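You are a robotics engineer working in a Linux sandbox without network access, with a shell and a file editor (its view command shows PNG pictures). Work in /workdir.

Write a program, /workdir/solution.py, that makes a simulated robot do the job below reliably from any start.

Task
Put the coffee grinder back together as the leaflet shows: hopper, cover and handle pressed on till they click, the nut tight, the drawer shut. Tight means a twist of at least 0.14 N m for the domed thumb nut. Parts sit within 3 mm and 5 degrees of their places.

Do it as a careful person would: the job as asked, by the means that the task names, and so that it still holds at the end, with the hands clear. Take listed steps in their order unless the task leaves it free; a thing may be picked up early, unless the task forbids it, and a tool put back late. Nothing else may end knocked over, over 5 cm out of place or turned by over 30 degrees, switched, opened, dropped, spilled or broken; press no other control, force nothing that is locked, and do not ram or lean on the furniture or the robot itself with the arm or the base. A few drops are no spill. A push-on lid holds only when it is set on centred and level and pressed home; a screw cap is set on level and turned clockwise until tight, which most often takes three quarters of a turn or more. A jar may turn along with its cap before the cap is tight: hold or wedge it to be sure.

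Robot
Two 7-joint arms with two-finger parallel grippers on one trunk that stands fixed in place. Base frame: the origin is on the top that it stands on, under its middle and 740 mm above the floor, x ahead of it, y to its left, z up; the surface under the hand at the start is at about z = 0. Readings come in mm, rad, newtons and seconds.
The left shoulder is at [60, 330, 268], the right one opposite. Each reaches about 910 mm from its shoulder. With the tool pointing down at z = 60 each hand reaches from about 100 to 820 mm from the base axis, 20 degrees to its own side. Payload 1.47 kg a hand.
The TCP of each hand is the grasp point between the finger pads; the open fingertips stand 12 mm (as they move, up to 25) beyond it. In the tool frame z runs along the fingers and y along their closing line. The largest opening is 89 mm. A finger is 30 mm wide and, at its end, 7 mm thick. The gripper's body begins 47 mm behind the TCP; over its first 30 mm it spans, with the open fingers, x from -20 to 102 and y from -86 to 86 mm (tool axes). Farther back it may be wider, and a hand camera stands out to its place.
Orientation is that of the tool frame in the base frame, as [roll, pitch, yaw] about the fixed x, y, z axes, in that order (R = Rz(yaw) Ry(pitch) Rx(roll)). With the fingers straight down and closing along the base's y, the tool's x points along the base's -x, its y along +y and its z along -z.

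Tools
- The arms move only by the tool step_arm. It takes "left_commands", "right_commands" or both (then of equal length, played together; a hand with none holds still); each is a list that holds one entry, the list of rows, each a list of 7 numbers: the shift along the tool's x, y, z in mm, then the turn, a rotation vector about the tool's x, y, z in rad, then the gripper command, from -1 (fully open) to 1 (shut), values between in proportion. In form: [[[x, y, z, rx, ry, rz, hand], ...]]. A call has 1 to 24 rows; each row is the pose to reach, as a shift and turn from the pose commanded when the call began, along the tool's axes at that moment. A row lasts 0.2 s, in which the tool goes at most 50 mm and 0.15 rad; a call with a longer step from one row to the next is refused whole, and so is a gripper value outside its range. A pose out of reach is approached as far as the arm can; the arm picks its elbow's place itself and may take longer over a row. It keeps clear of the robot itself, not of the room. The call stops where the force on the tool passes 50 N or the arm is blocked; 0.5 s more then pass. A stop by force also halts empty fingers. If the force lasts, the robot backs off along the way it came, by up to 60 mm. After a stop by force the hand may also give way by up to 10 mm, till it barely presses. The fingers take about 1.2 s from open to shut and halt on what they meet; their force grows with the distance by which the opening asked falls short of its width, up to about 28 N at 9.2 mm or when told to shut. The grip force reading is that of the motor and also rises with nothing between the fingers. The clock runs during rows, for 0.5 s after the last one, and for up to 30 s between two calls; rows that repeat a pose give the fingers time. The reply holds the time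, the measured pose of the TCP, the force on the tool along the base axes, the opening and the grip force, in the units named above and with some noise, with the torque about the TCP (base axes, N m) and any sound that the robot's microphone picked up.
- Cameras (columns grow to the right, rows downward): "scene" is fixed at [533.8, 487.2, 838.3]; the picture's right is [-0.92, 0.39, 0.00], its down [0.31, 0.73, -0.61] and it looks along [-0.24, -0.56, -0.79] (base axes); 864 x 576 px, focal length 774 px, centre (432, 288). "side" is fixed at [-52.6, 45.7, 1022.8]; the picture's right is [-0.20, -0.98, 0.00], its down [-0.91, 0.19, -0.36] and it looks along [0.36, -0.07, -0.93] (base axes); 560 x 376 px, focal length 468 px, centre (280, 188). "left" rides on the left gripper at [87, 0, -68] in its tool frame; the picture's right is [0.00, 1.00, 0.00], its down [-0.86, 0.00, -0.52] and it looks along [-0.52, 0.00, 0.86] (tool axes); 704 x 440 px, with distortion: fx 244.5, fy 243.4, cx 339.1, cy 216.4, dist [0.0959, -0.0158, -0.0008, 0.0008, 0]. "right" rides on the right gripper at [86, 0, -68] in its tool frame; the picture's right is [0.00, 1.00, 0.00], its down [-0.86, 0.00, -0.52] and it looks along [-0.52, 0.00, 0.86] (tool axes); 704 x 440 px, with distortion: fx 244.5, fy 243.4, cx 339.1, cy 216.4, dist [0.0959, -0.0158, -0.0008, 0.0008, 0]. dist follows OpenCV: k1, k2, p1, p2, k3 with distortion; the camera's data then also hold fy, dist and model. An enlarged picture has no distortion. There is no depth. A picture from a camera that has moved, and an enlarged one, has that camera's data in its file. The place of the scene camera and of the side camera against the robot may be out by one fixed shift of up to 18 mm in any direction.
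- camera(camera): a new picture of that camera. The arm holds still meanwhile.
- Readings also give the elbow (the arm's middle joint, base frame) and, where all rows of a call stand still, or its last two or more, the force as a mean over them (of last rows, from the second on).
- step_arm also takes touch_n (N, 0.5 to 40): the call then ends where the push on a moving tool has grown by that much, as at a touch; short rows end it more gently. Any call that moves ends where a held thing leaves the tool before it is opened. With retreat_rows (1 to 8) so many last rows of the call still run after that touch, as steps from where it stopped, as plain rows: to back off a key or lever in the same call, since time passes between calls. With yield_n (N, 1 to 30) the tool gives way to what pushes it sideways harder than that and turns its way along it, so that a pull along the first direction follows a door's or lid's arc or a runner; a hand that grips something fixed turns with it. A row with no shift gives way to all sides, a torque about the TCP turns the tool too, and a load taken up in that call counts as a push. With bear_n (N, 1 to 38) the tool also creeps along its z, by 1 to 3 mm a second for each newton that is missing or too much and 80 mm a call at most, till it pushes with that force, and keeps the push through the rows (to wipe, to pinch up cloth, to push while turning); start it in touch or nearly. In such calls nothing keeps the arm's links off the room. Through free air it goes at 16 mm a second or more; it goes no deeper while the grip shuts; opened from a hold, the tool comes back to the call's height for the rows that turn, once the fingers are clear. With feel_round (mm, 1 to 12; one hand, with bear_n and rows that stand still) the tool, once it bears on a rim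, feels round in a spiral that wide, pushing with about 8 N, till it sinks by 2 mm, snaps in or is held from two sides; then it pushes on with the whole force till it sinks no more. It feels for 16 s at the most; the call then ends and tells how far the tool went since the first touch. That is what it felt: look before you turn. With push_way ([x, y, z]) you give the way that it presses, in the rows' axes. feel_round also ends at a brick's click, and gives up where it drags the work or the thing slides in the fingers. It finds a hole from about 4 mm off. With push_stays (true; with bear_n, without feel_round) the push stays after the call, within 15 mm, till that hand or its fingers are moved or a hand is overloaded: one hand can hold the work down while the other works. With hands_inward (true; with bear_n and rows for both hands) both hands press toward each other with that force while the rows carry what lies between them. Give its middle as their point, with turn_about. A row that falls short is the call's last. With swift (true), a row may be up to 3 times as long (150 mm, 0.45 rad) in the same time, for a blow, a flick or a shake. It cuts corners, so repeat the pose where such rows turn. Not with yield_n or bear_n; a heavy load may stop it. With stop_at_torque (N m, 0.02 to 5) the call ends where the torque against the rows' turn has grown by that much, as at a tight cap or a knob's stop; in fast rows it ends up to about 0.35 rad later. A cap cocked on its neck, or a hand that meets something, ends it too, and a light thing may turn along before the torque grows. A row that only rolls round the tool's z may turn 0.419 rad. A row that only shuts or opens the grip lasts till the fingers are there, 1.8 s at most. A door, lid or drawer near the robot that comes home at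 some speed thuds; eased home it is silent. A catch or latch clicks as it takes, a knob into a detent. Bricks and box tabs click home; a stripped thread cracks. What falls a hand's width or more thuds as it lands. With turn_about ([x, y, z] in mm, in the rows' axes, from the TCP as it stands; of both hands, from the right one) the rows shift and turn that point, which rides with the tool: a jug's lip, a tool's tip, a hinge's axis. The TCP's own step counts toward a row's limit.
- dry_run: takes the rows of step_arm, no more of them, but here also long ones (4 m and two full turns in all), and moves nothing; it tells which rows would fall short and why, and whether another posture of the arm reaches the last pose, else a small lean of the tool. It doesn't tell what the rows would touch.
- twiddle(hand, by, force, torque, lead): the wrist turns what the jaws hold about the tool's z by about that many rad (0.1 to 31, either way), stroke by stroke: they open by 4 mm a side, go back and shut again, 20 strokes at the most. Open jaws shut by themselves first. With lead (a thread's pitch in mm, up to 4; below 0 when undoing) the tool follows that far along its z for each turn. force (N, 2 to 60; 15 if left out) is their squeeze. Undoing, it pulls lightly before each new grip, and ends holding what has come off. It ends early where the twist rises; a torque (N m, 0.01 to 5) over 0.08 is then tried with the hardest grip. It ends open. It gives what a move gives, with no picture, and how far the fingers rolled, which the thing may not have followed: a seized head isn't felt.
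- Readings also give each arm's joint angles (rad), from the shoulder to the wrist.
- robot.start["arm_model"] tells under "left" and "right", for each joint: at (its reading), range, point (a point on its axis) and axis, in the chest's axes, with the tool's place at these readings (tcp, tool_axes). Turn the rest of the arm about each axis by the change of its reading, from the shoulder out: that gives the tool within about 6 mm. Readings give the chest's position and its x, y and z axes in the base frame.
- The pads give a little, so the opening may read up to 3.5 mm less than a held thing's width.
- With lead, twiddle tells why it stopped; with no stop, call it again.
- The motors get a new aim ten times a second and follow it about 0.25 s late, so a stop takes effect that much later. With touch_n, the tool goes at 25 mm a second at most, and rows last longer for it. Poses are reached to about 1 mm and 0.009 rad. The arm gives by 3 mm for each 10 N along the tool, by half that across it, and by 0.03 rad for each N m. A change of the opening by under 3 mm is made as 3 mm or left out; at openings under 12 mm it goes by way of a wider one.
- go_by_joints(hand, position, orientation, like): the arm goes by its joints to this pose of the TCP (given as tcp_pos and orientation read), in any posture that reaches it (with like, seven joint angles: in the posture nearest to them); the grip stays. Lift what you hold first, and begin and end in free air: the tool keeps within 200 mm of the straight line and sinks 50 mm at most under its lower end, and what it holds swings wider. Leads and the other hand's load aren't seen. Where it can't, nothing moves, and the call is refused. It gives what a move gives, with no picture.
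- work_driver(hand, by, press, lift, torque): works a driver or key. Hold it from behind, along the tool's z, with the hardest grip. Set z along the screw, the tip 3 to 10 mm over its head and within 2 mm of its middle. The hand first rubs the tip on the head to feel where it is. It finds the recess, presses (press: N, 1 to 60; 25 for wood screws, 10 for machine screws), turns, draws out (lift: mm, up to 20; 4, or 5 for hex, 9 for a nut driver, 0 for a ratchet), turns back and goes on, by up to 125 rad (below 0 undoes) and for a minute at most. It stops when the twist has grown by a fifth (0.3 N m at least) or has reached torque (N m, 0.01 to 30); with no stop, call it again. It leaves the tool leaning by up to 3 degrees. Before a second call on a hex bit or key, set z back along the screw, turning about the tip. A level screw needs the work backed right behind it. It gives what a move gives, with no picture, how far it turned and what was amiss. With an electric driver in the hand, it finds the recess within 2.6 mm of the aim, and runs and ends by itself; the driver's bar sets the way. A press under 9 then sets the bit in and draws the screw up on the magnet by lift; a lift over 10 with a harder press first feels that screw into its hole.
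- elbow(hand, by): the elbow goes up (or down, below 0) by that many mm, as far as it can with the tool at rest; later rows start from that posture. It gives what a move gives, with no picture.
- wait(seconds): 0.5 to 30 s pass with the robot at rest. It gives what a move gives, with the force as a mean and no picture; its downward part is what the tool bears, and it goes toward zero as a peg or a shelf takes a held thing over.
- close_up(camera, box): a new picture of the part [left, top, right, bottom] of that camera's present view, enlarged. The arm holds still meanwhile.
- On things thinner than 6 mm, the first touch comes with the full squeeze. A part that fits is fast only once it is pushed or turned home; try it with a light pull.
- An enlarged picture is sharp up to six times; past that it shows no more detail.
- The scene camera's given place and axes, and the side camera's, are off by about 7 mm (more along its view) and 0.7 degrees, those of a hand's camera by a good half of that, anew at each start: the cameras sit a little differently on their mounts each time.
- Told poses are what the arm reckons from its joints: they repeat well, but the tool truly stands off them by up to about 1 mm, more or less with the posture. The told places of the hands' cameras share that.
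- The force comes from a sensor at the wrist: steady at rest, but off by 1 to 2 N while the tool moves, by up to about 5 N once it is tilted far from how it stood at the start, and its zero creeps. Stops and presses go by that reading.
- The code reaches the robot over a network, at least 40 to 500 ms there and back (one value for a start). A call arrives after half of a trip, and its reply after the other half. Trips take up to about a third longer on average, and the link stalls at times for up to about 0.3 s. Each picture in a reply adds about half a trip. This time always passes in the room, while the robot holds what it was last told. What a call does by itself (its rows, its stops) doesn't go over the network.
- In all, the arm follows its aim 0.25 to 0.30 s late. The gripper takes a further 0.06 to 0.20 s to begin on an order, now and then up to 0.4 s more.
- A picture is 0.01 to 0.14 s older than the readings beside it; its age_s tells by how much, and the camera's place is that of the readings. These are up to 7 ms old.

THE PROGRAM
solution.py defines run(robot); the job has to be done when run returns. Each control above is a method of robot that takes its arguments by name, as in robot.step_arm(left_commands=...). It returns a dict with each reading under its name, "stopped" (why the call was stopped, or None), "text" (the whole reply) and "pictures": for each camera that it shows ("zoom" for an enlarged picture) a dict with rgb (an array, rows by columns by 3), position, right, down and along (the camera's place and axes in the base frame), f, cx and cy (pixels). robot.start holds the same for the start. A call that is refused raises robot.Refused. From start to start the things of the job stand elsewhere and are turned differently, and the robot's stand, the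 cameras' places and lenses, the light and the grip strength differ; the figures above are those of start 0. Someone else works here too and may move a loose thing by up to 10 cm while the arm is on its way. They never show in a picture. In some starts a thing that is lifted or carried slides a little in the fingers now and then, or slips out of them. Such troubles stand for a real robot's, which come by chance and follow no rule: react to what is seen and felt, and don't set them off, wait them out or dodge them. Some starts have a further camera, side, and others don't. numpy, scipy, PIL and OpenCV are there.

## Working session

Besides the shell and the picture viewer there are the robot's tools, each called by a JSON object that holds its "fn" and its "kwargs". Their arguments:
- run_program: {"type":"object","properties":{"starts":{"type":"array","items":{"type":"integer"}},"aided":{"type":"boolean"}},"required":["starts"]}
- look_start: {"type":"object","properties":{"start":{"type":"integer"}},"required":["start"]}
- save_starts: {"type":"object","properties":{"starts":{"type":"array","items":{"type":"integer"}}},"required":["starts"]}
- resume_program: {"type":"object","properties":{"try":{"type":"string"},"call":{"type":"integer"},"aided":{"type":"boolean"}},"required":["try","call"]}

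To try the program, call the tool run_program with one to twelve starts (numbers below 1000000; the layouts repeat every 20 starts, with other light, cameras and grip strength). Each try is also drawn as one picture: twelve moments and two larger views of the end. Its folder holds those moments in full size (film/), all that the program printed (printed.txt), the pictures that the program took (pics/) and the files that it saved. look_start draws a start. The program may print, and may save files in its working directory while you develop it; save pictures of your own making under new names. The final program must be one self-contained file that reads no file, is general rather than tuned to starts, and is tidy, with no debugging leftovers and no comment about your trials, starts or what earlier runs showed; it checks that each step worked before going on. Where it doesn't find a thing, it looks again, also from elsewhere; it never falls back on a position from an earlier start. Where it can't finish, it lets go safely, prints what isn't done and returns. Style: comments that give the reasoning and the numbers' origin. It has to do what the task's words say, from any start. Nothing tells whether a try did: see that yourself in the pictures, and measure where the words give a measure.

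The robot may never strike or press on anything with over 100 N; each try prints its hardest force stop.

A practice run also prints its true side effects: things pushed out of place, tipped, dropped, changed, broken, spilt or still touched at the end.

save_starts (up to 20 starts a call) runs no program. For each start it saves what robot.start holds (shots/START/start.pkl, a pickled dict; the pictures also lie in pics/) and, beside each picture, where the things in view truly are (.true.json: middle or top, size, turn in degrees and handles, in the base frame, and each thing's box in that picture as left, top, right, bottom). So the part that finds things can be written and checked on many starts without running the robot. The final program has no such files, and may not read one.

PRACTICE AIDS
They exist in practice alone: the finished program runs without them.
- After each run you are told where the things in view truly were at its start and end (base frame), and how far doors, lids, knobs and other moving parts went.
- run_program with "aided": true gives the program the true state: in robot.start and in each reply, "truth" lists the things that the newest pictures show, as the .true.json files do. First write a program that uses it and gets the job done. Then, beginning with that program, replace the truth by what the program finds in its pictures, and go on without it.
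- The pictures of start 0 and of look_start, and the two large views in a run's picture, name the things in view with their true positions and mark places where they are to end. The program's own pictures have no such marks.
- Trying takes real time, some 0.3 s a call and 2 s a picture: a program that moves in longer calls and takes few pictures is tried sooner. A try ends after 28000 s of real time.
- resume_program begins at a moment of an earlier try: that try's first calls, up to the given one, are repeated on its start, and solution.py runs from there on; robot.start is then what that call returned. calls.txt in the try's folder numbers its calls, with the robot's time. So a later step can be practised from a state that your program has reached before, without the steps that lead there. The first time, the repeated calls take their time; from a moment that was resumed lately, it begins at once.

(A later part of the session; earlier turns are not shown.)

View /workdir/v/a.png

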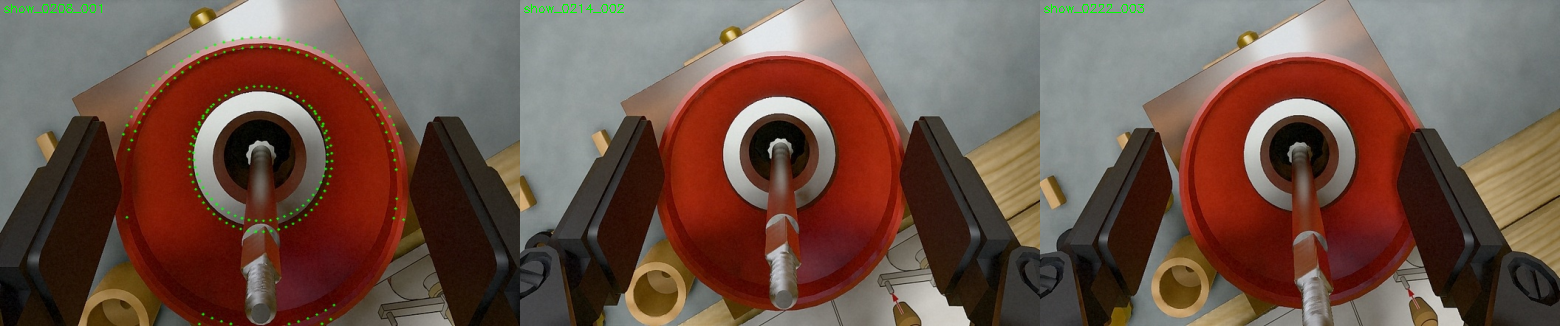

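```bash
cd /workdir; ls; ls dev runs; wc -l dev/*.py; cat dev/p1_geometry.py dev/p2_parts.py
```

```text
dev
pics
runs
shots
solution.py
start0
v
dev:
005_start15.pkl
006_start12.pkl
base.py
cal0.py
dtail.py
dv.py
e1.py
e10.py
e11.py
e12.py
e2.py
e3.py
e4.py
e5.py
e6.py
e7.py
e8.py
e9.py
ecommon.py
m13.pkl
meas.py
mk.sh
mont.py
p1_geometry.py
p2_parts.py
p3_vision.py
p4_motion.py
p5_job.py
sh.sh
t1.py
t2.py
t3.py
t4.py
t5.py
t6.py
t7.py
t8.py

runs:
002_start4
003_start0
004_start4
005_start15
006_start12
006_start16
007_start13
008_start6
009_start6
010_start6
011_start6
012_start6
013_start6
014_start6
015_start6
016_start6
017_start6
018_start6
019_start6
020_start6
021_start6
022_start6
023_start6
   66 dev/base.py
   42 dev/cal0.py
   64 dev/dtail.py
   39 dev/dv.py
   12 dev/e1.py
   38 dev/e10.py
   37 dev/e11.py
   19 dev/e12.py
   30 dev/e2.py
   43 dev/e3.py
   19 dev/e4.py
   27 dev/e5.py
   41 dev/e6.py
   18 dev/e7.py
   22 dev/e8.py
   23 dev/e9.py
   24 dev/ecommon.py
   26 dev/meas.py
   14 dev/mont.py
  239 dev/p1_geometry.py
   69 dev/p2_parts.py
  184 dev/p3_vision.py
  323 dev/p4_motion.py
  182 dev/p5_job.py
   14 dev/t1.py
   13 dev/t2.py
   10 dev/t3.py
   13 dev/t4.py
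   13 dev/t5.py
   27 dev/t6.py
   14 dev/t7.py
    9 dev/t8.py
 1714 total
import itertools
import math

import cv2
import numpy as np
from scipy.spatial import cKDTree
from scipy.spatial.transform import Rotation

# ============================================================================
# Poses: 4 x 4 matrices, in mm and rad
# ============================================================================

X, Y, Z = np.eye(3)


def shift(*v):
    T = np.eye(4)
    T[:3, 3] = v[0] if len(v) == 1 else v
    return T


def turn(vector):
    T = np.eye(4)
    T[:3, :3] = cv2.Rodrigues(np.asarray(vector, float))[0]
    return T


def inv(T):
    out = np.eye(4)
    out[:3, :3] = T[:3, :3].T
    out[:3, 3] = -T[:3, :3].T @ T[:3, 3]
    return out


def apply(T, points):
    return np.asarray(points) @ T[:3, :3].T + T[:3, 3]


def rotvec(T):
    return Rotation.from_matrix(T[:3, :3]).as_rotvec()


def norm(v):
    return np.linalg.norm(v, axis=-1)


def about(point, vector):
    """A turn about an axis through a point."""
    return shift(point) @ turn(vector) @ shift(-np.asarray(point, float))


def swing(a, b):
    """The rotation vector of the shortest turn from direction a to b."""
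    axis = np.cross(a, b)
    if norm(axis) < 1e-9:
        return np.zeros(3) if a @ b > 0 else math.pi * np.cross(a, X if abs(a[0]) < 0.9 else Y)
    return axis / norm(axis) * math.atan2(norm(axis), a @ b)


def between(A, B, share):
    T = A @ turn(share * rotvec(inv(A) @ B))
    T[:3, 3] = A[:3, 3] + share * (B[:3, 3] - A[:3, 3])
    return T


def tilt_of(T):
    return math.acos(np.clip(T[2, 2], -1, 1))


def yaw_of(T):
    return math.atan2(T[1, 0], T[0, 0])


def wrap(angle):
    return (angle + math.pi) % (2 * math.pi) - math.pi


def circle(n):
    a = (np.arange(n) + 0.5) * 2 * math.pi / n
    return np.column_stack([np.cos(a), np.sin(a), np.zeros(n)])


def spaced(a, b, step):
    n = max(1, round(float(norm(np.subtract(b, a))) / step))
    return np.add(a, np.outer((np.arange(n) + 0.5) / n, np.subtract(b, a)))


# ============================================================================
# Shapes: unions of boxes and turned solids
# ============================================================================

class Box:
    def __init__(self, x, y, z):
        self.lo, self.hi = np.sort(np.array([x, y, z], float), axis=1).T

    def distance(self, P):
        """Signed distance, below zero inside."""
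        d = np.maximum(self.lo - P, P - self.hi)
        return norm(np.maximum(d, 0)) + np.minimum(d.max(-1), 0)

    def hides(self, P, eye):
        ray = eye - P
        ray = np.where(np.abs(ray) < 1e-9, 1e-9, ray)
        a, b = (self.lo + 0.1 - P) / ray, (self.hi - 0.1 - P) / ray
        return np.maximum(np.minimum(a, b).max(1), 0) < np.minimum(np.maximum(a, b).min(1), 1)

    def corners(self):
        return np.array(list(itertools.product(*zip(self.lo, self.hi))))

    def surface(self, step):
        axes = [np.linspace(a, b, 2 + int((b - a) / step)) for a, b in zip(self.lo, self.hi)]
        P = np.stack(np.meshgrid(*axes), -1).reshape(-1, 3)
        return P[self.distance(P) > -1e-6]

    def lines(self):
        return [(a, b) for a, b in itertools.combinations(self.corners(), 2) if np.sum(a != b) == 1]


class Lathe:
    """A closed (radius, height) outline, counter-clockwise, turned about the z axis of frame."""

    def __init__(self, outline, frame=np.eye(4)):
        self.a = np.array(outline, float)
        self.b = np.roll(self.a, -1, 0)
        along = self.b - self.a
        self.normal = np.column_stack([along[:, 1], -along[:, 0]]) / norm(along)[:, None]
        self.frame, self.back = frame, inv(frame)

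    def distance(self, P):
        P = apply(self.back, P)
        q = np.stack([norm(P[:, :2]), P[:, 2]], -1)[:, None] - self.a
        e = self.b - self.a
        d = norm(q - e * np.clip((q * e).sum(-1) / (e * e).sum(-1), 0, 1)[..., None])
        level = (q[..., 1] >= 0) != (q[..., 1] >= e[:, 1])
        crossed = level & ((e[:, 0] * q[..., 1] - e[:, 1] * q[..., 0]) * e[:, 1] > 0)
        return d[:, self.a[:, 0] + self.b[:, 0] > 0].min(1) * np.where(crossed.sum(1) % 2, -1, 1)

    def hides(self, P, eye):
        """Whether the ray to the eye crosses one of the cones or flat rings of the surface."""
        P = apply(self.back, P)
        D = apply(self.back, eye) - P
        D /= norm(D)[:, None]
        hidden = np.zeros(len(P), bool)
        with np.errstate(all="ignore"):
            for (r0, z0), (r1, z1) in zip(self.a, self.b):
                if z0 == z1:
                    t = (z0 - P[:, 2]) / D[:, 2]
                    r = norm(P[:, :2] + t[:, None] * D[:, :2])
                    hidden |= (t > 0.3) & ((r - r0) * (r - r1) < 0)
                elif r0 + r1 > 0:
                    k = (r1 - r0) / (z1 - z0)
                    r, dr = r0 + k * (P[:, 2] - z0), k * D[:, 2]
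                    a = (D[:, :2] ** 2).sum(1) - dr ** 2
                    b = (P[:, :2] * D[:, :2]).sum(1) - r * dr
                    root = np.sqrt(b * b - a * ((P[:, :2] ** 2).sum(1) - r ** 2))
                    for t in ((-b - root) / a, (-b + root) / a):
                        z = P[:, 2] + t * D[:, 2]
                        hidden |= (t > 0.3) & ((z - z0) * (z - z1) < 0)
        return hidden

    def rings(self, rows, step):
        """Points round the axis for each (radius, height), their outward directions and rows."""
        out = [circle(max(8, round(2 * math.pi * r / step))) for r, _ in rows]
        row = np.repeat(np.arange(len(rows)), [len(c) for c in out])
        out = np.vstack(out)
        return out * rows[row, :1] + rows[row, 1:] * Z, out, row

    def surface(self, step):
        rows = [self.a] + [spaced(a, b, step) for a, b in zip(self.a, self.b) if a[0] + b[0] > 0]
        return apply(self.frame, self.rings(np.vstack(rows), step)[0])

    def edges(self, eye, step):
        """Creases (bends of over 35 degrees) and the outline as seen from the eye."""
        eye = apply(self.back, eye)
        P, out, row = self.rings(self.a, step)
        faces = [((out * n[:, :1] + n[:, 1:] * Z) * (eye - P)).sum(1) > 0
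                 for n in (self.normal[row], self.normal[row - 1])]
        crease = (self.normal[row] * self.normal[row - 1]).sum(1) < 0.82
        keep = (self.a[row, 0] > 0) & ((faces[0] != faces[1]) | (crease & faces[0]))
        points, tangents = [P[keep]], [np.cross(Z, out[keep])]
        for a, b, n in zip(self.a, self.b, self.normal):
            if n[0] > 0.05 and norm(eye[:2]) > 0:
                c = (n[0] * a[0] - n[1] * (eye[2] - a[1])) / (n[0] * norm(eye[:2]))
                for side in (-1, 1) if abs(c) < 1 else ():
                    angle = math.atan2(eye[1], eye[0]) + side * math.acos(c)
                    way = np.array([math.cos(angle), math.sin(angle), 0])
                    p, q = way * a[0] + a[1] * Z, way * b[0] + b[1] * Z
                    points.append(spaced(p, q, step))
                    tangents.append(np.tile((q - p) / norm(q - p), (len(points[-1]), 1)))
        return apply(self.frame, np.vstack(points)), np.vstack(tangents) @ self.frame[:3, :3].T


class Shape:
    """Solids, and further visible lines (marks: polylines). Edges are sampled every step mm."""

    def __init__(self, solids, step=2.0, marks=()):
        self.solids, self.step = solids, step
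        self.lathes = [s for s in solids if isinstance(s, Lathe)]
        points, tangents = [np.zeros((0, 3))], [np.zeros((0, 3))]
        for a, b in [line for s in solids if isinstance(s, Box) for line in s.lines()]:
            P, t = spaced(a, b, step), (b - a) / norm(b - a)
            # A box's edge shows where one or three of the four quarters round it are solid.
            u, v = np.roll(t, 1), np.roll(t, 2)
            solid = sum((self.distance(P + 0.2 * (i * u + j * v)) < 0).astype(int)
                        for i in (-1, 1) for j in (-1, 1))
            points.append(P[solid % 2 == 1])
            tangents.append(np.tile(t, (len(points[-1]), 1)))
        for mark in marks:
            for a, b in zip(np.array(mark[:-1], float), np.array(mark[1:], float)):
                points.append(spaced(a, b, step))
                tangents.append(np.tile((b - a) / norm(b - a), (len(points[-1]), 1)))
        self.points, self.tangents = np.vstack(points), np.vstack(tangents)
        self.cloud = np.vstack([s.surface(max(step, 2.5)) for s in solids])
        self.middle = (self.cloud.min(0) + self.cloud.max(0)) / 2
        self.radius = norm(self.cloud - self.middle).max()

    def distance(self, P):
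        return np.min([s.distance(P) for s in self.solids], 0)

    def hides(self, P, eye):
        return np.any([s.hides(P, eye) for s in self.solids], 0)

    def edges(self, eye):
        """Points and directions of the edges that an eye at this place sees."""
        found = [(self.points, self.tangents)] + [s.edges(eye, self.step) for s in self.lathes]
        P, T = (np.vstack(part) for part in zip(*found))
        sight = (eye - P) / norm(eye - P)[:, None]
        keep = ~self.hides(P, eye) & (np.abs((sight * T).sum(1)) < 0.94)
        return P[keep], T[keep]


def ring_mark(radius, z, n=40):
    points = circle(n) * radius + z * Z
    return np.vstack([points, points[:1]])


def square_mark(half, z):
    return [(half * i, half * j, z) for i, j in ((1, 1), (-1, 1), (-1, -1), (1, -1), (1, 1))]


# ----------------------------------------------------------------------------
# The grinder's parts, measured in enlarged pictures. Each has its origin in
# the middle of its underside, z up as it is built in.
# ----------------------------------------------------------------------------

# The drawer's opening faces -x.
HOUSING = Shape([Box((-62, 62), (-62, 62), (0, 8)), Box((-59, 59), (-59, 59), (85.3, 95)),
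                 Box((-52, 52), (36.3, 52), (8, 85.3)), Box((-52, 52), (-52, -36.3), (8, 85.3)),
                 Box((-52, 52), (-36.3, 36.3), (45.1, 85.3)), Box((44, 52), (-36.3, 36.3), (8, 45.1))],
                step=4, marks=[ring_mark(21.2, 95)])
# It slides in along +x; the origin lies under the back of its front panel.
DRAWER = Shape([Box((0, 93), (-34.5, 34.5), (0, 3.7)), Box((89.3, 93), (-34.5, 34.5), (0, 35)),
                Box((0, 93), (30.8, 34.5), (0, 35)), Box((0, 93), (-34.5, -30.8), (0, 35)),
                Box((-6, 0), (-39.8, 39.8), (0, 38)),
                Lathe([(0, 0), (5, 0), (7.9, 11), (7.9, 14), (5, 17.7), (0, 17.7)],
                      shift(-6, 0, 18.5) @ turn(-math.pi / 2 * Y))], step=3)
RING = Shape([Lathe([(14.7, 0), (19.4, 0), (20.5, 2), (20.5, 22), (26.1, 22), (26.1, 32), (18.6, 32),
                     (14.7, 27.6)])])
SPINDLE = Shape([Lathe([(0, 0), (2.5, 0), (2.5, 8), (8, 8), (13.5, 20), (6, 50), (3.95, 50), (3.95, 128.8),
                        (0, 128.8)]),
                 Box((-2.75, 2.75), (-2.75, 2.75), (128.8, 141)),
                 Lathe([(0, 141), (2.45, 141), (2.45, 151), (1.6, 152.3), (0, 152.3)])], step=1.5)
HOPPER = Shape([Lathe([(28, 0), (30.7, 0), (30.7, 9.5), (39.9, 20.5), (45.4, 33.2), (46.1, 34), (46.1, 43.1),
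                       (43, 43.1), (43, 35), (37.2, 21.7), (28, 10.6)])], step=3)
COVER = Shape([Lathe([(4.5, 0), (42.3, 0), (42.3, 5.3), (46.3, 5.3), (41.8, 12), (29.8, 19.5), (13.3, 23.9),
                      (12.1, 37), (4.5, 37)])], step=2.5)
COLLAR = Shape([Lathe([(4.5, 0), (14.85, 0), (14.85, 8.2), (4.5, 8.2)])], step=1.2)
WASHER = Shape([Lathe([(4.8, 0), (11.05, 0), (11.05, 4), (4.8, 4)])], step=1.2)
# The origin lies under the square hole; the arm runs along +x to the handle's pin.
CRANK_PIN = 76.3
CRANK = Shape([Box((-10.1, 10.1), (-10.1, 10.1), (0, 14.2)), Box((10.1, 84.3), (-6, 6), (0, 7)),
               Lathe([(0, 7), (2.9, 7), (2.9, 22.5), (1.9, 24), (0, 24)], shift(CRANK_PIN, 0, 0))],
              step=1.5, marks=[square_mark(3.13, 14.2), square_mark(3.13, 0)])
NUT = Shape([Lathe([(2.6, 0), (10.8, 0), (10.8, 11.9), (7.9, 18.1), (0, 19), (0, 12), (2.6, 12)])], step=1.2)
HANDLE = Shape([Lathe([(3, 0), (9, 0), (14, 19), (14.5, 25), (11, 32), (0, 34.3), (0, 17), (3, 17)])],
               step=1.5)

# What is fixed to the work board, from the housing's place: the battens round the housing, the
# spindle's holder, and the rests for the crank, the washer and the collar.
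FIXTURES = Shape([Box((63.5 * s, 74 * s), (-45, 45), (0, 7)) for s in (1, -1)]
                 + [Box((-45, 45), (63.5 * s, 74 * s), (0, 7)) for s in (1, -1)]
                 + [Lathe([(14.7, 0), (19.5, 0), (19.5, 31), (14.7, 31)], shift(55, -125, 0))]
                 + [Box((-57, -37), (y - 3.5, y + 3.5), (0, 8)) for y in (-128, -194)]
                 + [Box((-12, 2), (-203, -187), (0, 8)), Box((46, 64), (-204, -186), (0, 6))], step=3)

# ----------------------------------------------------------------------------
# The gripper in its tool frame, from the data sheet and from side views
# ----------------------------------------------------------------------------

WIDEST = 89.0
PALM = [Box((-26, 26), (-52, 52), (-90, -47)), Box((-40, 38), (-53, 53), (-185, -90)),
        Box((-64, -38), (-19, 19), (-119, -78)),                # the box on its back
        Box((68, 104), (-14, 14), (-88, -48)), Box((30, 80), (-8, 8), (-124, -82))]  # camera, strut


def tip_z(gap):
    """How far the fingertips stand beyond the TCP: they ride on links of 55 mm."""
    return math.sqrt(55 ** 2 - (gap / 2 - 8.6) ** 2) - 30


def fingers(gap):
    """Boxes round the two pads, then round their backs and links."""
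    y, z = gap / 2, tip_z(gap)
    one = [(15, y, y + 6.5, z - 38, z), (9, y + 6, y + 13, z - 40, z - 7),
           (15, min(y + 2, 18), y + 17, -47, z - 35), (8, y + 10, y + 30, -70, z - 42),
           (8, y + 30, y + 52 - 10 * gap / WIDEST, -80, z - 55)]
    return [Box((-x, x), (s * y0, s * y1), (z0, z1)) for x, y0, y1, z0, z1 in one for s in (1, -1)]
```

```bash
cd /workdir; cat dev/p3_vision.py dev/p4_motion.py
```

```text
# ============================================================================
# Pictures, and fitting a shape's edges to them
# ============================================================================

def frame_of(picture):
    u, _, v = np.linalg.svd(np.column_stack([picture[k] for k in ("right", "down", "along")]))
    T = shift(picture["position"])
    T[:3, :3] = u @ v
    return T


class Mount:
    """Where the hand camera sits in the tool frame: as told, and as it truly does."""

    def __init__(self, told):
        self.told, self.true = told, told


class View:
    """An enlarged picture of the hand camera (these have no distortion)."""

    def __init__(self, picture, mount, gap):
        self.rgb, self.mount = picture["rgb"], mount
        self.focal = np.array([picture["f"], picture.get("fy", picture["f"])])
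        self.centre = np.array([picture["cx"], picture["cy"]]) - 0.5
        self.size = np.array(self.rgb.shape[1::-1])
        self.tool = frame_of(picture) @ inv(mount.told)
        self.fingers = [Box(*zip(b.lo - 2, b.hi + 2)) for b in fingers(gap) + PALM[:1]]
        self.slopes = {}

    @property
    def camera(self):
        return self.tool @ self.mount.true

    def project(self, P, camera=None):
        P = apply(inv(self.camera if camera is None else camera), P)
        return P[..., :2] / np.maximum(P[..., 2:], 1) * self.focal + self.centre

    def shows(self, P, others=()):
        """Which points are in the picture and not behind the fingers or other (shape, pose)s."""
        u = self.project(P)
        seen = np.all((u > 2) & (u < self.size - 3), 1)
        eye = self.camera[:3, 3]
        for solid, T in [(box, self.tool) for box in self.fingers] + list(others):
            seen[seen] = ~solid.hides(apply(inv(T), P[seen]), apply(inv(T), eye))
        return seen

    def pixels_per_mm(self, point):
        C = self.camera
        return self.focal[0] / max((point - C[:3, 3]) @ C[:3, 2], 20)

    def slope(self, level):
        """Colour gradients, halved in size level times. Logarithms make them independent of the
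        light; colour counts double against brightness, so that shadows count for less."""
        if level not in self.slopes:
            image = np.log(self.rgb.astype(np.float32) + 20)
            grey = image.mean(2, keepdims=True)
            image = grey + 2 * (image - grey)
            for _ in range(level):
                image = cv2.pyrDown(image)
            image = cv2.GaussianBlur(image, (0, 0), 0.8 if level else 1.1)
            self.slopes[level] = [cv2.Sobel(image, -1, *d, scale=1 / 8) for d in ((1, 0), (0, 1))]
        return self.slopes[level]

    def edge_strength(self, u, normal, offsets, level):
        """How clearly (0 to 1) an edge runs across each normal, at each offset along it."""
        at = ((u[:, None] + normal[:, None] * offsets[:, None]) / 2 ** level).astype(np.float32)
        gx, gy = (cv2.remap(g, at, None, cv2.INTER_LINEAR) for g in self.slope(level))
        nx, ny = normal[:, 0, None, None], normal[:, 1, None, None]
        across = norm(gx * nx + gy * ny)
        clean = np.maximum(across - 1.5 * norm(gy * nx - gx * ny), 0)
        return clean / (across + 0.025), across


class Contour:
    """A shape's visible edge points in some views, with the edges that the pictures show
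    within reach (mm) on either side of them."""

    SAMPLES = 41

    def __init__(self, shape, T, views, reach, others):
        self.reach = reach
        self.offsets = np.linspace(-reach, reach, self.SAMPLES)
        self.pivot = apply(T, shape.middle)
        tables = []
        for view in views:
            C = view.camera
            P, tangent = shape.edges(apply(inv(T), C[:3, 3]))
            P, tangent = apply(T, P), tangent @ T[:3, :3].T
            seen = view.shows(P, others)
            P, tangent = P[seen], tangent[seen]
            if len(P) < 5:
                continue
            u = view.project(P)
            along = view.project(P + 0.1 * tangent) - u
            normal = along[:, ::-1] * [1, -1] / norm(along)[:, None]
            scale = view.pixels_per_mm(self.pivot)
            # How far (mm) each point moves along its normal as it moves along the base's axes,
            # as the part turns about its middle, and as the camera shifts and turns on its mount.
            way = np.column_stack([((view.project(P + 0.1 * a) - u) * normal).sum(1)
                                   for a in (X, Y, Z)]) / (0.1 * scale)
            moves = np.hstack([way, np.cross(P - self.pivot, way),
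                               -way @ C[:3, :3], -np.cross(P - C[:3, 3], way) @ C[:3, :3]])
            level = int(np.clip(math.log2(scale * max(reach / 16, 0.22)) + 0.5, 0, 3))
            tables.append((moves, *view.edge_strength(u, normal, self.offsets * scale, level)))
        self.count = sum(len(t[0]) for t in tables)
        if self.count:
            self.moves, self.strength, self.slope = (np.vstack(t) for t in zip(*tables))

    def peaks(self):
        """The offset and clearness of each sample that is the crest of an edge."""
        a, b, c = self.slope[:, :-2], self.slope[:, 1:-1], self.slope[:, 2:]
        crest = (b > a) & (b >= c)
        between_samples = np.where(crest, (a - c) / np.minimum(2 * (a - 2 * b + c), -1e-9), 0)
        step = self.offsets[1] - self.offsets[0]
        return self.offsets[1:-1] + between_samples * step, self.strength[:, 1:-1] * crest

    def sweep(self, freedom, rng):
        """The best of many random moves, drawn ever closer round the best so far. The columns of
        freedom are the likely moves, one standard deviation each."""
        pick = slice(None, None, self.count // 350 + 1)
        step = self.offsets[1] - self.offsets[0]
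        moves = (self.moves[pick] @ freedom / step).astype(np.float32)
        table = self.strength[pick] - self.strength[pick].mean(1, keepdims=True)
        table[:, [0, -1]] = 0
        rows = np.arange(len(table)) * self.SAMPLES
        best = np.zeros((1, freedom.shape[1]))
        for spread, blur in ((1.0, 2.0), (0.45, 1.3), (0.2, 0.8), (0.08, 0.5)):
            smooth = cv2.GaussianBlur(table, (13, 1), blur).ravel()
            tries = best[rng.integers(len(best), size=2500)]
            tries = np.vstack([best, tries + spread * rng.standard_normal(tries.shape)])
            at = np.clip(tries.astype(np.float32) @ moves.T + self.SAMPLES / 2, 0, self.SAMPLES - 1)
            merit = smooth[at.astype(int) + rows].mean(1) - 0.002 * (tries ** 2).sum(1)
            best = tries[np.argsort(-merit)[:25]]
        return freedom @ best[0]

    def settle(self, freedom, widths):
        """Least squares on the nearest crests; those further off than a width count for little."""
        offsets, clear = self.peaks()
        A, x = self.moves @ freedom, np.zeros(freedom.shape[1])
        for width in widths:
            weight = clear * np.exp(-0.5 * ((offsets - (A @ x)[:, None]) / width) ** 2)
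            total = weight.sum(1)
            aim = (weight * offsets).sum(1) / (total + 1e-9)
            w = total / (total + 0.15)
            x = np.linalg.solve(A.T @ (A * w[:, None]) + 0.3 * np.eye(len(x)), A.T @ (w * aim))
        return freedom @ x

    def support(self, width):
        """The mean clearness of the edges on the contour, less what chance would give."""
        offsets, clear = self.peaks()
        def near(centre):
            return (clear * np.exp(-0.5 * ((offsets - centre) / width) ** 2)).max(1).mean()
        return near(0) - np.mean([near(s * self.reach) for s in (-0.75, -0.55, 0.55, 0.75)])


def freedom_of(shifts=(), turns=(), mount=(0, 0)):
    """Columns of likely moves: shifts and turns of the part (base frame), and of the camera."""
    columns = [np.r_[v, np.zeros(9)] for v in shifts] + [np.r_[0, 0, 0, v, np.zeros(6)] for v in turns]
    columns += [np.eye(12)[6 + i] * mount[i // 3] for i in range(6) if mount[i // 3]]
    return np.array(columns).T


def fit(shape, T, views, freedom, reach, others=(), finest=1.5):
    """Moves the pose T (and the camera's mount, if it is free) till the shape's edges lie on
    those of the pictures. Gives the pose and its support, which is about 0 for a chance fit."""
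    rng = np.random.default_rng(0)
    first = reach
    while True:
        contour = Contour(shape, T, views, reach, others)
        if contour.count < 20:
            return T, 0.0
        if reach > 1.01 * finest:
            move = contour.sweep(freedom * reach / first, rng)
        else:
            move = contour.settle(freedom, reach * np.array([0.4, 0.3, 0.2, 0.15, 0.15]))
        T = shift(move[:3]) @ about(contour.pivot, move[3:6]) @ T
        views[0].mount.true = views[0].mount.true @ shift(move[6:9]) @ turn(move[9:])
        if reach <= 1.01 * finest:
            contour = Contour(shape, T, views, finest, others)
            return T, contour.support(finest / 5) if contour.count >= 20 else 0.0
        reach = max(reach / 2.2, finest)


# ============================================================================
# The arm, the room that it moves in, and its motions
# ============================================================================

DOWN = np.diag([-1.0, 1.0, -1.0, 1.0])  # fingers straight down, closing along y
BOARD_TOP = 10.0


class Trouble(Exception):
    """A step did not go as planned."""


class Chain:
    """One arm's kinematics, from the arm model in the start's readings."""

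    def __init__(self, start, side):
        model = start["arm_model"][side]
        chest = shift(start["chest position"])
        chest[:3, :3] = np.array(start["chest axes"]).T
        self.at, self.range = np.array(model["at"]), np.array(model["range"])
        self.points = apply(chest, model["point"])
        self.axes = np.array(model["axis"]) @ chest[:3, :3].T
        self.axes /= norm(self.axes)[:, None]
        tool = shift(model["tcp"])
        tool[:3, :3] = Rotation.from_matrix(np.array(model["tool_axes"]).T).as_matrix()
        self.tool = chest @ tool

    def forward(self, q):
        """The tool's pose, and a point on and the direction of each joint's axis."""
        R, p = np.eye(3), np.zeros(3)
        points, axes = np.empty((7, 3)), np.empty((7, 3))
        for i, angle in enumerate(q - self.at):
            points[i], axes[i] = R @ self.points[i] + p, R @ self.axes[i]
            R = R @ cv2.Rodrigues(self.axes[i] * angle)[0]
            p = points[i] - R @ self.points[i]
        T = shift(p)
        T[:3, :3] = R
        return T @ self.tool, points, axes

    def solve(self, T, seed=None):
        """Joint angles with the elbow up, as the arm itself holds it, or None. Poses near a
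        stretched arm, a straight wrist or the end of the last joint's range count as out of reach."""
        reach = T[:3, 3] - 247 * T[:3, 2] - self.points[1]
        if norm(reach) > 730:
            return None
        if seed is None:
            azimuth = math.atan2(reach[1], reach[0])
            seed = np.array([-azimuth, 0.3, 0.15, 1.6, 0, 1.3, 0])
            seed[6] = -yaw_of(inv(self.forward(seed)[0]) @ T)
        q = np.array(seed, float)
        for _ in range(30):
            now, points, axes = self.forward(q)
            error = np.r_[T[:3, 3] - now[:3, 3], 200 * rotvec(T @ inv(now)), 100 * (0.15 - q[2])]
            if norm(error) < 0.5:
                q[6] = wrap(q[6])
                ok = 0.6 < q[3] < 3.08 and 0.2 < q[5] < 2.75 and abs(q[6]) < 2.85 and abs(q[4]) < 1.4
                return q if ok else None
            J = np.vstack([np.cross(axes, now[:3, 3] - points).T, 200 * axes.T, 100 * np.eye(7)[2]])
            step = np.linalg.solve(J.T @ J + 30 * np.eye(7), J.T @ error)
            q += step * min(1, 0.5 / np.abs(step).max())
        return None

    def links(self, q):
        """Centres of balls of LINK_RADIUS that hold the forearm and the wrist."""
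        T, points, _ = self.forward(q)
        bend = points[6] - 97 * T[:3, 2]
        return np.vstack([spaced(points[3], points[4], 45), points[4], bend, (bend + points[6]) / 2])


LINK_RADIUS = 68
PALM_CLOUD = np.vstack([b.surface(14) for b in PALM])


class Room:
    """What is known to be where. The furniture is given from the housing, which is wedged on
    its work board; all sizes are measured in the pictures and rounded outward."""

    BOARD = Box((-205, 95), (-235, 235), (-10, 0))
    FURNITURE = [Box((-270, 400), (-420, -360), (-10, 900)),   # the bench's side wall
                 Box((285, 400), (-420, 650), (-10, 900)),     # its back wall
                 Box((-45, 200), (330, 560), (-10, 115))]      # laundry on its left end
    LEAFLET_FOOT, LEAFLET_SLOPE = 108.0, 0.70                  # x of its foot, and dx/dz
    # The robot's own camera post and feet, in the base frame.
    TRUNK = [Box((-150, 100), (-45, 45), (0, 130)), Box((-150, 55), (-35, 35), (0, 900)),
             Box((-10, 130), (260, 400), (0, 330)), Box((-10, 130), (-400, -260), (0, 330))]

    def __init__(self):
        self.bench = None             # the housing's place, without its slight turn
        self.things = {}              # name: (shape, pose)
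        self.other_arm = np.zeros((0, 3))

    def ground(self, P):
        """The height of the board or of the bench's top under each point."""
        q = apply(inv(self.bench), P)[..., :2]
        on = np.all((q > self.BOARD.lo[:2]) & (q < self.BOARD.hi[:2]), -1)
        return self.bench[2, 3] - np.where(on, 0, BOARD_TOP)

    def to_furniture(self, P):
        distances = [box.distance(P) for box in self.TRUNK]
        if self.bench is not None:
            q = apply(inv(self.bench), P)
            distances += [box.distance(q) for box in self.FURNITURE]
            leaflet = self.LEAFLET_FOOT + self.LEAFLET_SLOPE * (q[:, 2] + BOARD_TOP) - q[:, 0]
            distances.append(np.maximum(leaflet / math.hypot(1, self.LEAFLET_SLOPE), q[:, 1] - 190))
        return np.min(distances)

    def to_ground(self, P):
        if self.bench is None:
            return P[:, 2].min() - 200
        q = apply(inv(self.bench), P)
        return min(self.BOARD.distance(q).min(), q[:, 2].min() + BOARD_TOP)

    def others(self, *names):
        return [thing for name, thing in self.things.items() if name not in names]

    def obstacles(self, *skip):
        return Obstacles(self, self.others(*skip))


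class Obstacles:
    """The room with some of its things, ready for many questions of distance."""

    def __init__(self, room, things):
        self.room = room
        self.cloud = np.vstack([[[0, 0, -1e4]]] + [apply(T, shape.cloud) for shape, T in things])
        self.tree = cKDTree(self.cloud)

    def to_hand(self, tool, gap, ground=True):
        """The distance from the gripper to things and furniture, and (up to 30) to the ground."""
        boxes = fingers(gap)
        own = apply(tool, np.vstack([PALM_CLOUD] + [b.corners() for b in boxes]))
        P = apply(inv(tool), self.cloud)
        P = P[np.all((P > (-94, -120, -215)) & (P < (134, 120, 55)), 1)]
        least = min(30, self.room.to_furniture(own))
        for box in boxes + PALM:
            near = P[np.all((P > box.lo - least) & (P < box.hi + least), 1)]
            if len(near):
                least = min(least, box.distance(near).min())
        return min(least, self.room.to_ground(own)) if ground else least

    def to_load(self, points):
        return min(self.tree.query(points, distance_upper_bound=40)[0].min(), self.room.to_furniture(points))

    def to_links(self, centres):
        least = self.to_load_centres(centres) - LINK_RADIUS
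        if len(self.room.other_arm):
            least = min(least, norm(centres[:, None] - self.room.other_arm).min() - 2 * LINK_RADIUS)
        return least

    def to_load_centres(self, centres):
        return min(self.tree.query(centres, distance_upper_bound=120)[0].min(), self.room.to_furniture(centres))


def tool_pose(reading, side):
    T = shift(reading[side + "_tcp_pos"])
    T[:3, :3] = Rotation.from_euler("xyz", reading[side + "_orientation"]).as_matrix()
    return T


class Hand:
    """One hand. Rows are reckoned from the measured pose, so that errors don't add up."""

    def __init__(self, robot, side, room):
        self.robot, self.side, self.room = robot, side, room
        self.chain = Chain(robot.start, side)
        self.read(robot.start)
        self.asked_gap = WIDEST
        self.load = None  # the shape that it holds, and its pose in the tool frame
        self.mount = Mount(inv(self.T) @ frame_of(robot.start["pictures"][side]))

    def read(self, reply):
        self.reply = reply
        self.T = tool_pose(reply, self.side)
        self.q = np.array(reply[self.side + "_joint angles"])
        self.gap = reply[self.side + "_finger_gap"]
        self.force = np.array(reply[self.side + "_ft_force"])
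        self.torque = np.array(reply[self.side + "_torque"])
        return reply

    def play(self, poses, **options):
        """Runs through the poses. Only a call with options may be stopped."""
        grip = float(np.clip(1 - 2 * self.asked_gap / WIDEST, -1, 1))
        base = self.T
        for i in range(0, len(poses), 24):
            steps = [inv(base) @ T for T in poses[i:i + 24]]
            rows = [[*map(float, T[:3, 3]), *map(float, rotvec(T)), grip] for T in steps]
            reply = self.read(self.robot.step_arm(**{self.side + "_commands": [rows]}, **options))
            base = base @ steps[-1]
            if reply["stopped"]:
                if not options:
                    raise Trouble(reply["stopped"])
                break
        return reply

    def line(self, T, step=30.0, rest=1, **options):
        n = math.ceil(max(norm(T[:3, 3] - self.T[:3, 3]) / step, norm(rotvec(inv(self.T) @ T)) / 0.12, 1))
        return self.play([between(self.T, T, (i + 1) / n) for i in range(n)] + [T] * rest, **options)

    def settle(self, T, step=10.0):
        """The arm stops up to 1 mm off its aim; small further moves take that out."""
        for _ in range(4):
            self.line(T, step)
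            if norm(self.T[:3, 3] - T[:3, 3]) < 0.25 and norm(rotvec(inv(self.T) @ T)) < 0.004:
                break

    def set_gap(self, gap):
        self.asked_gap = float(np.clip(gap, 0, WIDEST))
        self.play([self.T])
        return self.play([self.T] * 2)

    def clearance(self, obstacles, q):
        T = self.chain.forward(q)[0]
        least = min(obstacles.to_hand(T, self.gap), obstacles.to_links(self.chain.links(q)))
        if self.load:
            points = apply(T @ self.load[1], self.load[0].cloud[::3])
            least = min(least, obstacles.to_load(points), self.room.to_ground(points))
        return least

    def joint_line(self, a, b, step):
        n = math.ceil(max(np.abs(b - a) * [700, 700, 400, 500, 250, 250, 110]) / step + 1e-6)
        return [a + (b - a) * (i + 1) / n for i in range(n)]

    def route(self, goal, obstacles):
        """Joint angles along a way to the goal that keeps clear of everything: straight in joint
        space if that will do, else over higher places at its ends or nearer the shoulder."""
        start = self.chain.solve(self.T, self.q)
        start = self.q if start is None else start

        def above(q):
            T = self.chain.forward(q)[0]
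            inward = (self.chain.points[1] - T[:3, 3]) * [1, 1, 0]
            yield q
            for up, back in ((50, 0), (110, 0), (60, 60), (180, 0), (130, 70), (250, 0),
                             (220, 110), (120, 170), (230, 230)):
                via = self.chain.solve(shift(up * Z + back * inward / norm(inward)) @ T, q)
                if via is not None and abs(via[6] - q[6]) < 2:
                    yield via

        known = {}

        def clear(a, b, margin):
            """Near the ends of the way it needs only as much room as the ends have."""
            key = a.tobytes() + b.tobytes() + bytes([margin])
            if key not in known:
                steps = self.joint_line(a, b, 14)
                known[key] = all(
                    self.clearance(obstacles, q) >= min(margin, *(
                        room - 1.5 + 25 * np.abs(q - end).max() for end, room in ends))
                    for q in steps[2::4] + steps[::4] + steps[1::2])
            return known[key]

        ends = [(q, self.clearance(obstacles, q)) for q in (start, goal)]
        ways = [(start, a, b, goal) for a in above(start) for b in above(goal)]
        ways.sort(key=lambda way: sum(len(self.joint_line(a, b, 5)) for a, b in zip(way, way[1:])))
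        for margin in (22, 10, 3):
            for way in ways:
                legs = [(a, b) for a, b in zip(way, way[1:]) if a is not b]
                if all(clear(a, b, margin) for a, b in legs):
                    return [q for a, b in legs for q in self.joint_line(a, b, 450)]
        return None

    def swing_to(self, q):
        """One leg by the joints. Where the robot refuses that, rows follow the same way."""
        T = self.chain.forward(q)[0]
        angles = Rotation.from_matrix(T[:3, :3]).as_euler("xyz")
        try:
            reply = self.read(self.robot.go_by_joints(
                hand=self.side, position=T[:3, 3].tolist(), orientation=angles.tolist(), like=q.tolist()))
            if reply["stopped"]:
                raise Trouble(reply["stopped"])
        except self.robot.Refused as e:
            print("refused", e)
            poses = [self.T]
            for via in self.joint_line(self.q, q, 25):
                pose = self.chain.forward(via)[0]
                n = math.ceil(max(norm(pose[:3, 3] - poses[-1][:3, 3]) / 45,
                                  norm(rotvec(inv(pose) @ poses[-1])) / 0.14, 1))
                poses += [between(poses[-1], pose, (i + 1) / n) for i in range(n)]
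            self.play(poses[1:] + [poses[-1]])

    def travel(self, T, *skip):
        """Goes to a pose through free air."""
        goal = self.chain.solve(T)
        way = None if goal is None else self.route(goal, self.room.obstacles(*skip))
        if way is None:
            raise Trouble("no free way for the arm")
        for q in way:
            self.swing_to(q)
        if norm(self.T[:3, 3] - T[:3, 3]) > 2:
            self.line(T)
        if norm(self.T[:3, 3] - T[:3, 3]) > 6:
            raise Trouble("the arm fell short")

    def look(self, point, half):
        """An enlarged picture of what lies within half mm of a point."""
        lens = self.robot.start["pictures"][self.side]
        p = apply(inv(self.T @ self.mount.true), point)
        p[2] = max(p[2], 30)
        size = np.array(lens["rgb"].shape[1::-1])
        # Past six times an enlarged picture gains no detail.
        box = size / 2 * np.clip(half * lens["f"] * norm(p) / p[2] ** 2 / (size[1] / 2), 1 / 6, 1)
        centre = np.clip(p[:2] / p[2] * lens["f"] + (lens["cx"], lens["cy"]), box, size - box)
        reply = self.robot.close_up(camera=self.side, box=[int(v) for v in (*centre - box, *centre + box)])
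        return View(reply["pictures"]["zoom"], self.mount, self.gap)

    def viewpoints(self, point, distance, obstacles):
        """Reachable tool poses, nearest first, whose camera has the point at this distance and
        above the fingers in its picture; each with the direction from the point to the camera."""
        found = []
        for yaw, lean, off in itertools.product(np.arange(12) * math.pi / 6, (-0.5, -0.25, 0, 0.25, 0.5),
                                                (0.08, 0.4)):
            T = turn(yaw * Z) @ DOWN @ turn(lean * Y)
            camera = T @ self.mount.true
            back = camera[:3, :3] @ (math.sin(off) * Y - math.cos(off) * Z)
            T[:3, 3] = point + distance * back - camera[:3, 3]
            q = self.chain.solve(T)
            if q is not None:
                found.append((norm((q - self.q) * [2, 2, 0, 2, 1, 1, 0.5]), T, back, q))
        for _, T, back, q in sorted(found, key=lambda f: f[0]):
            if self.clearance(obstacles, q) > 14:
                yield T, back
```

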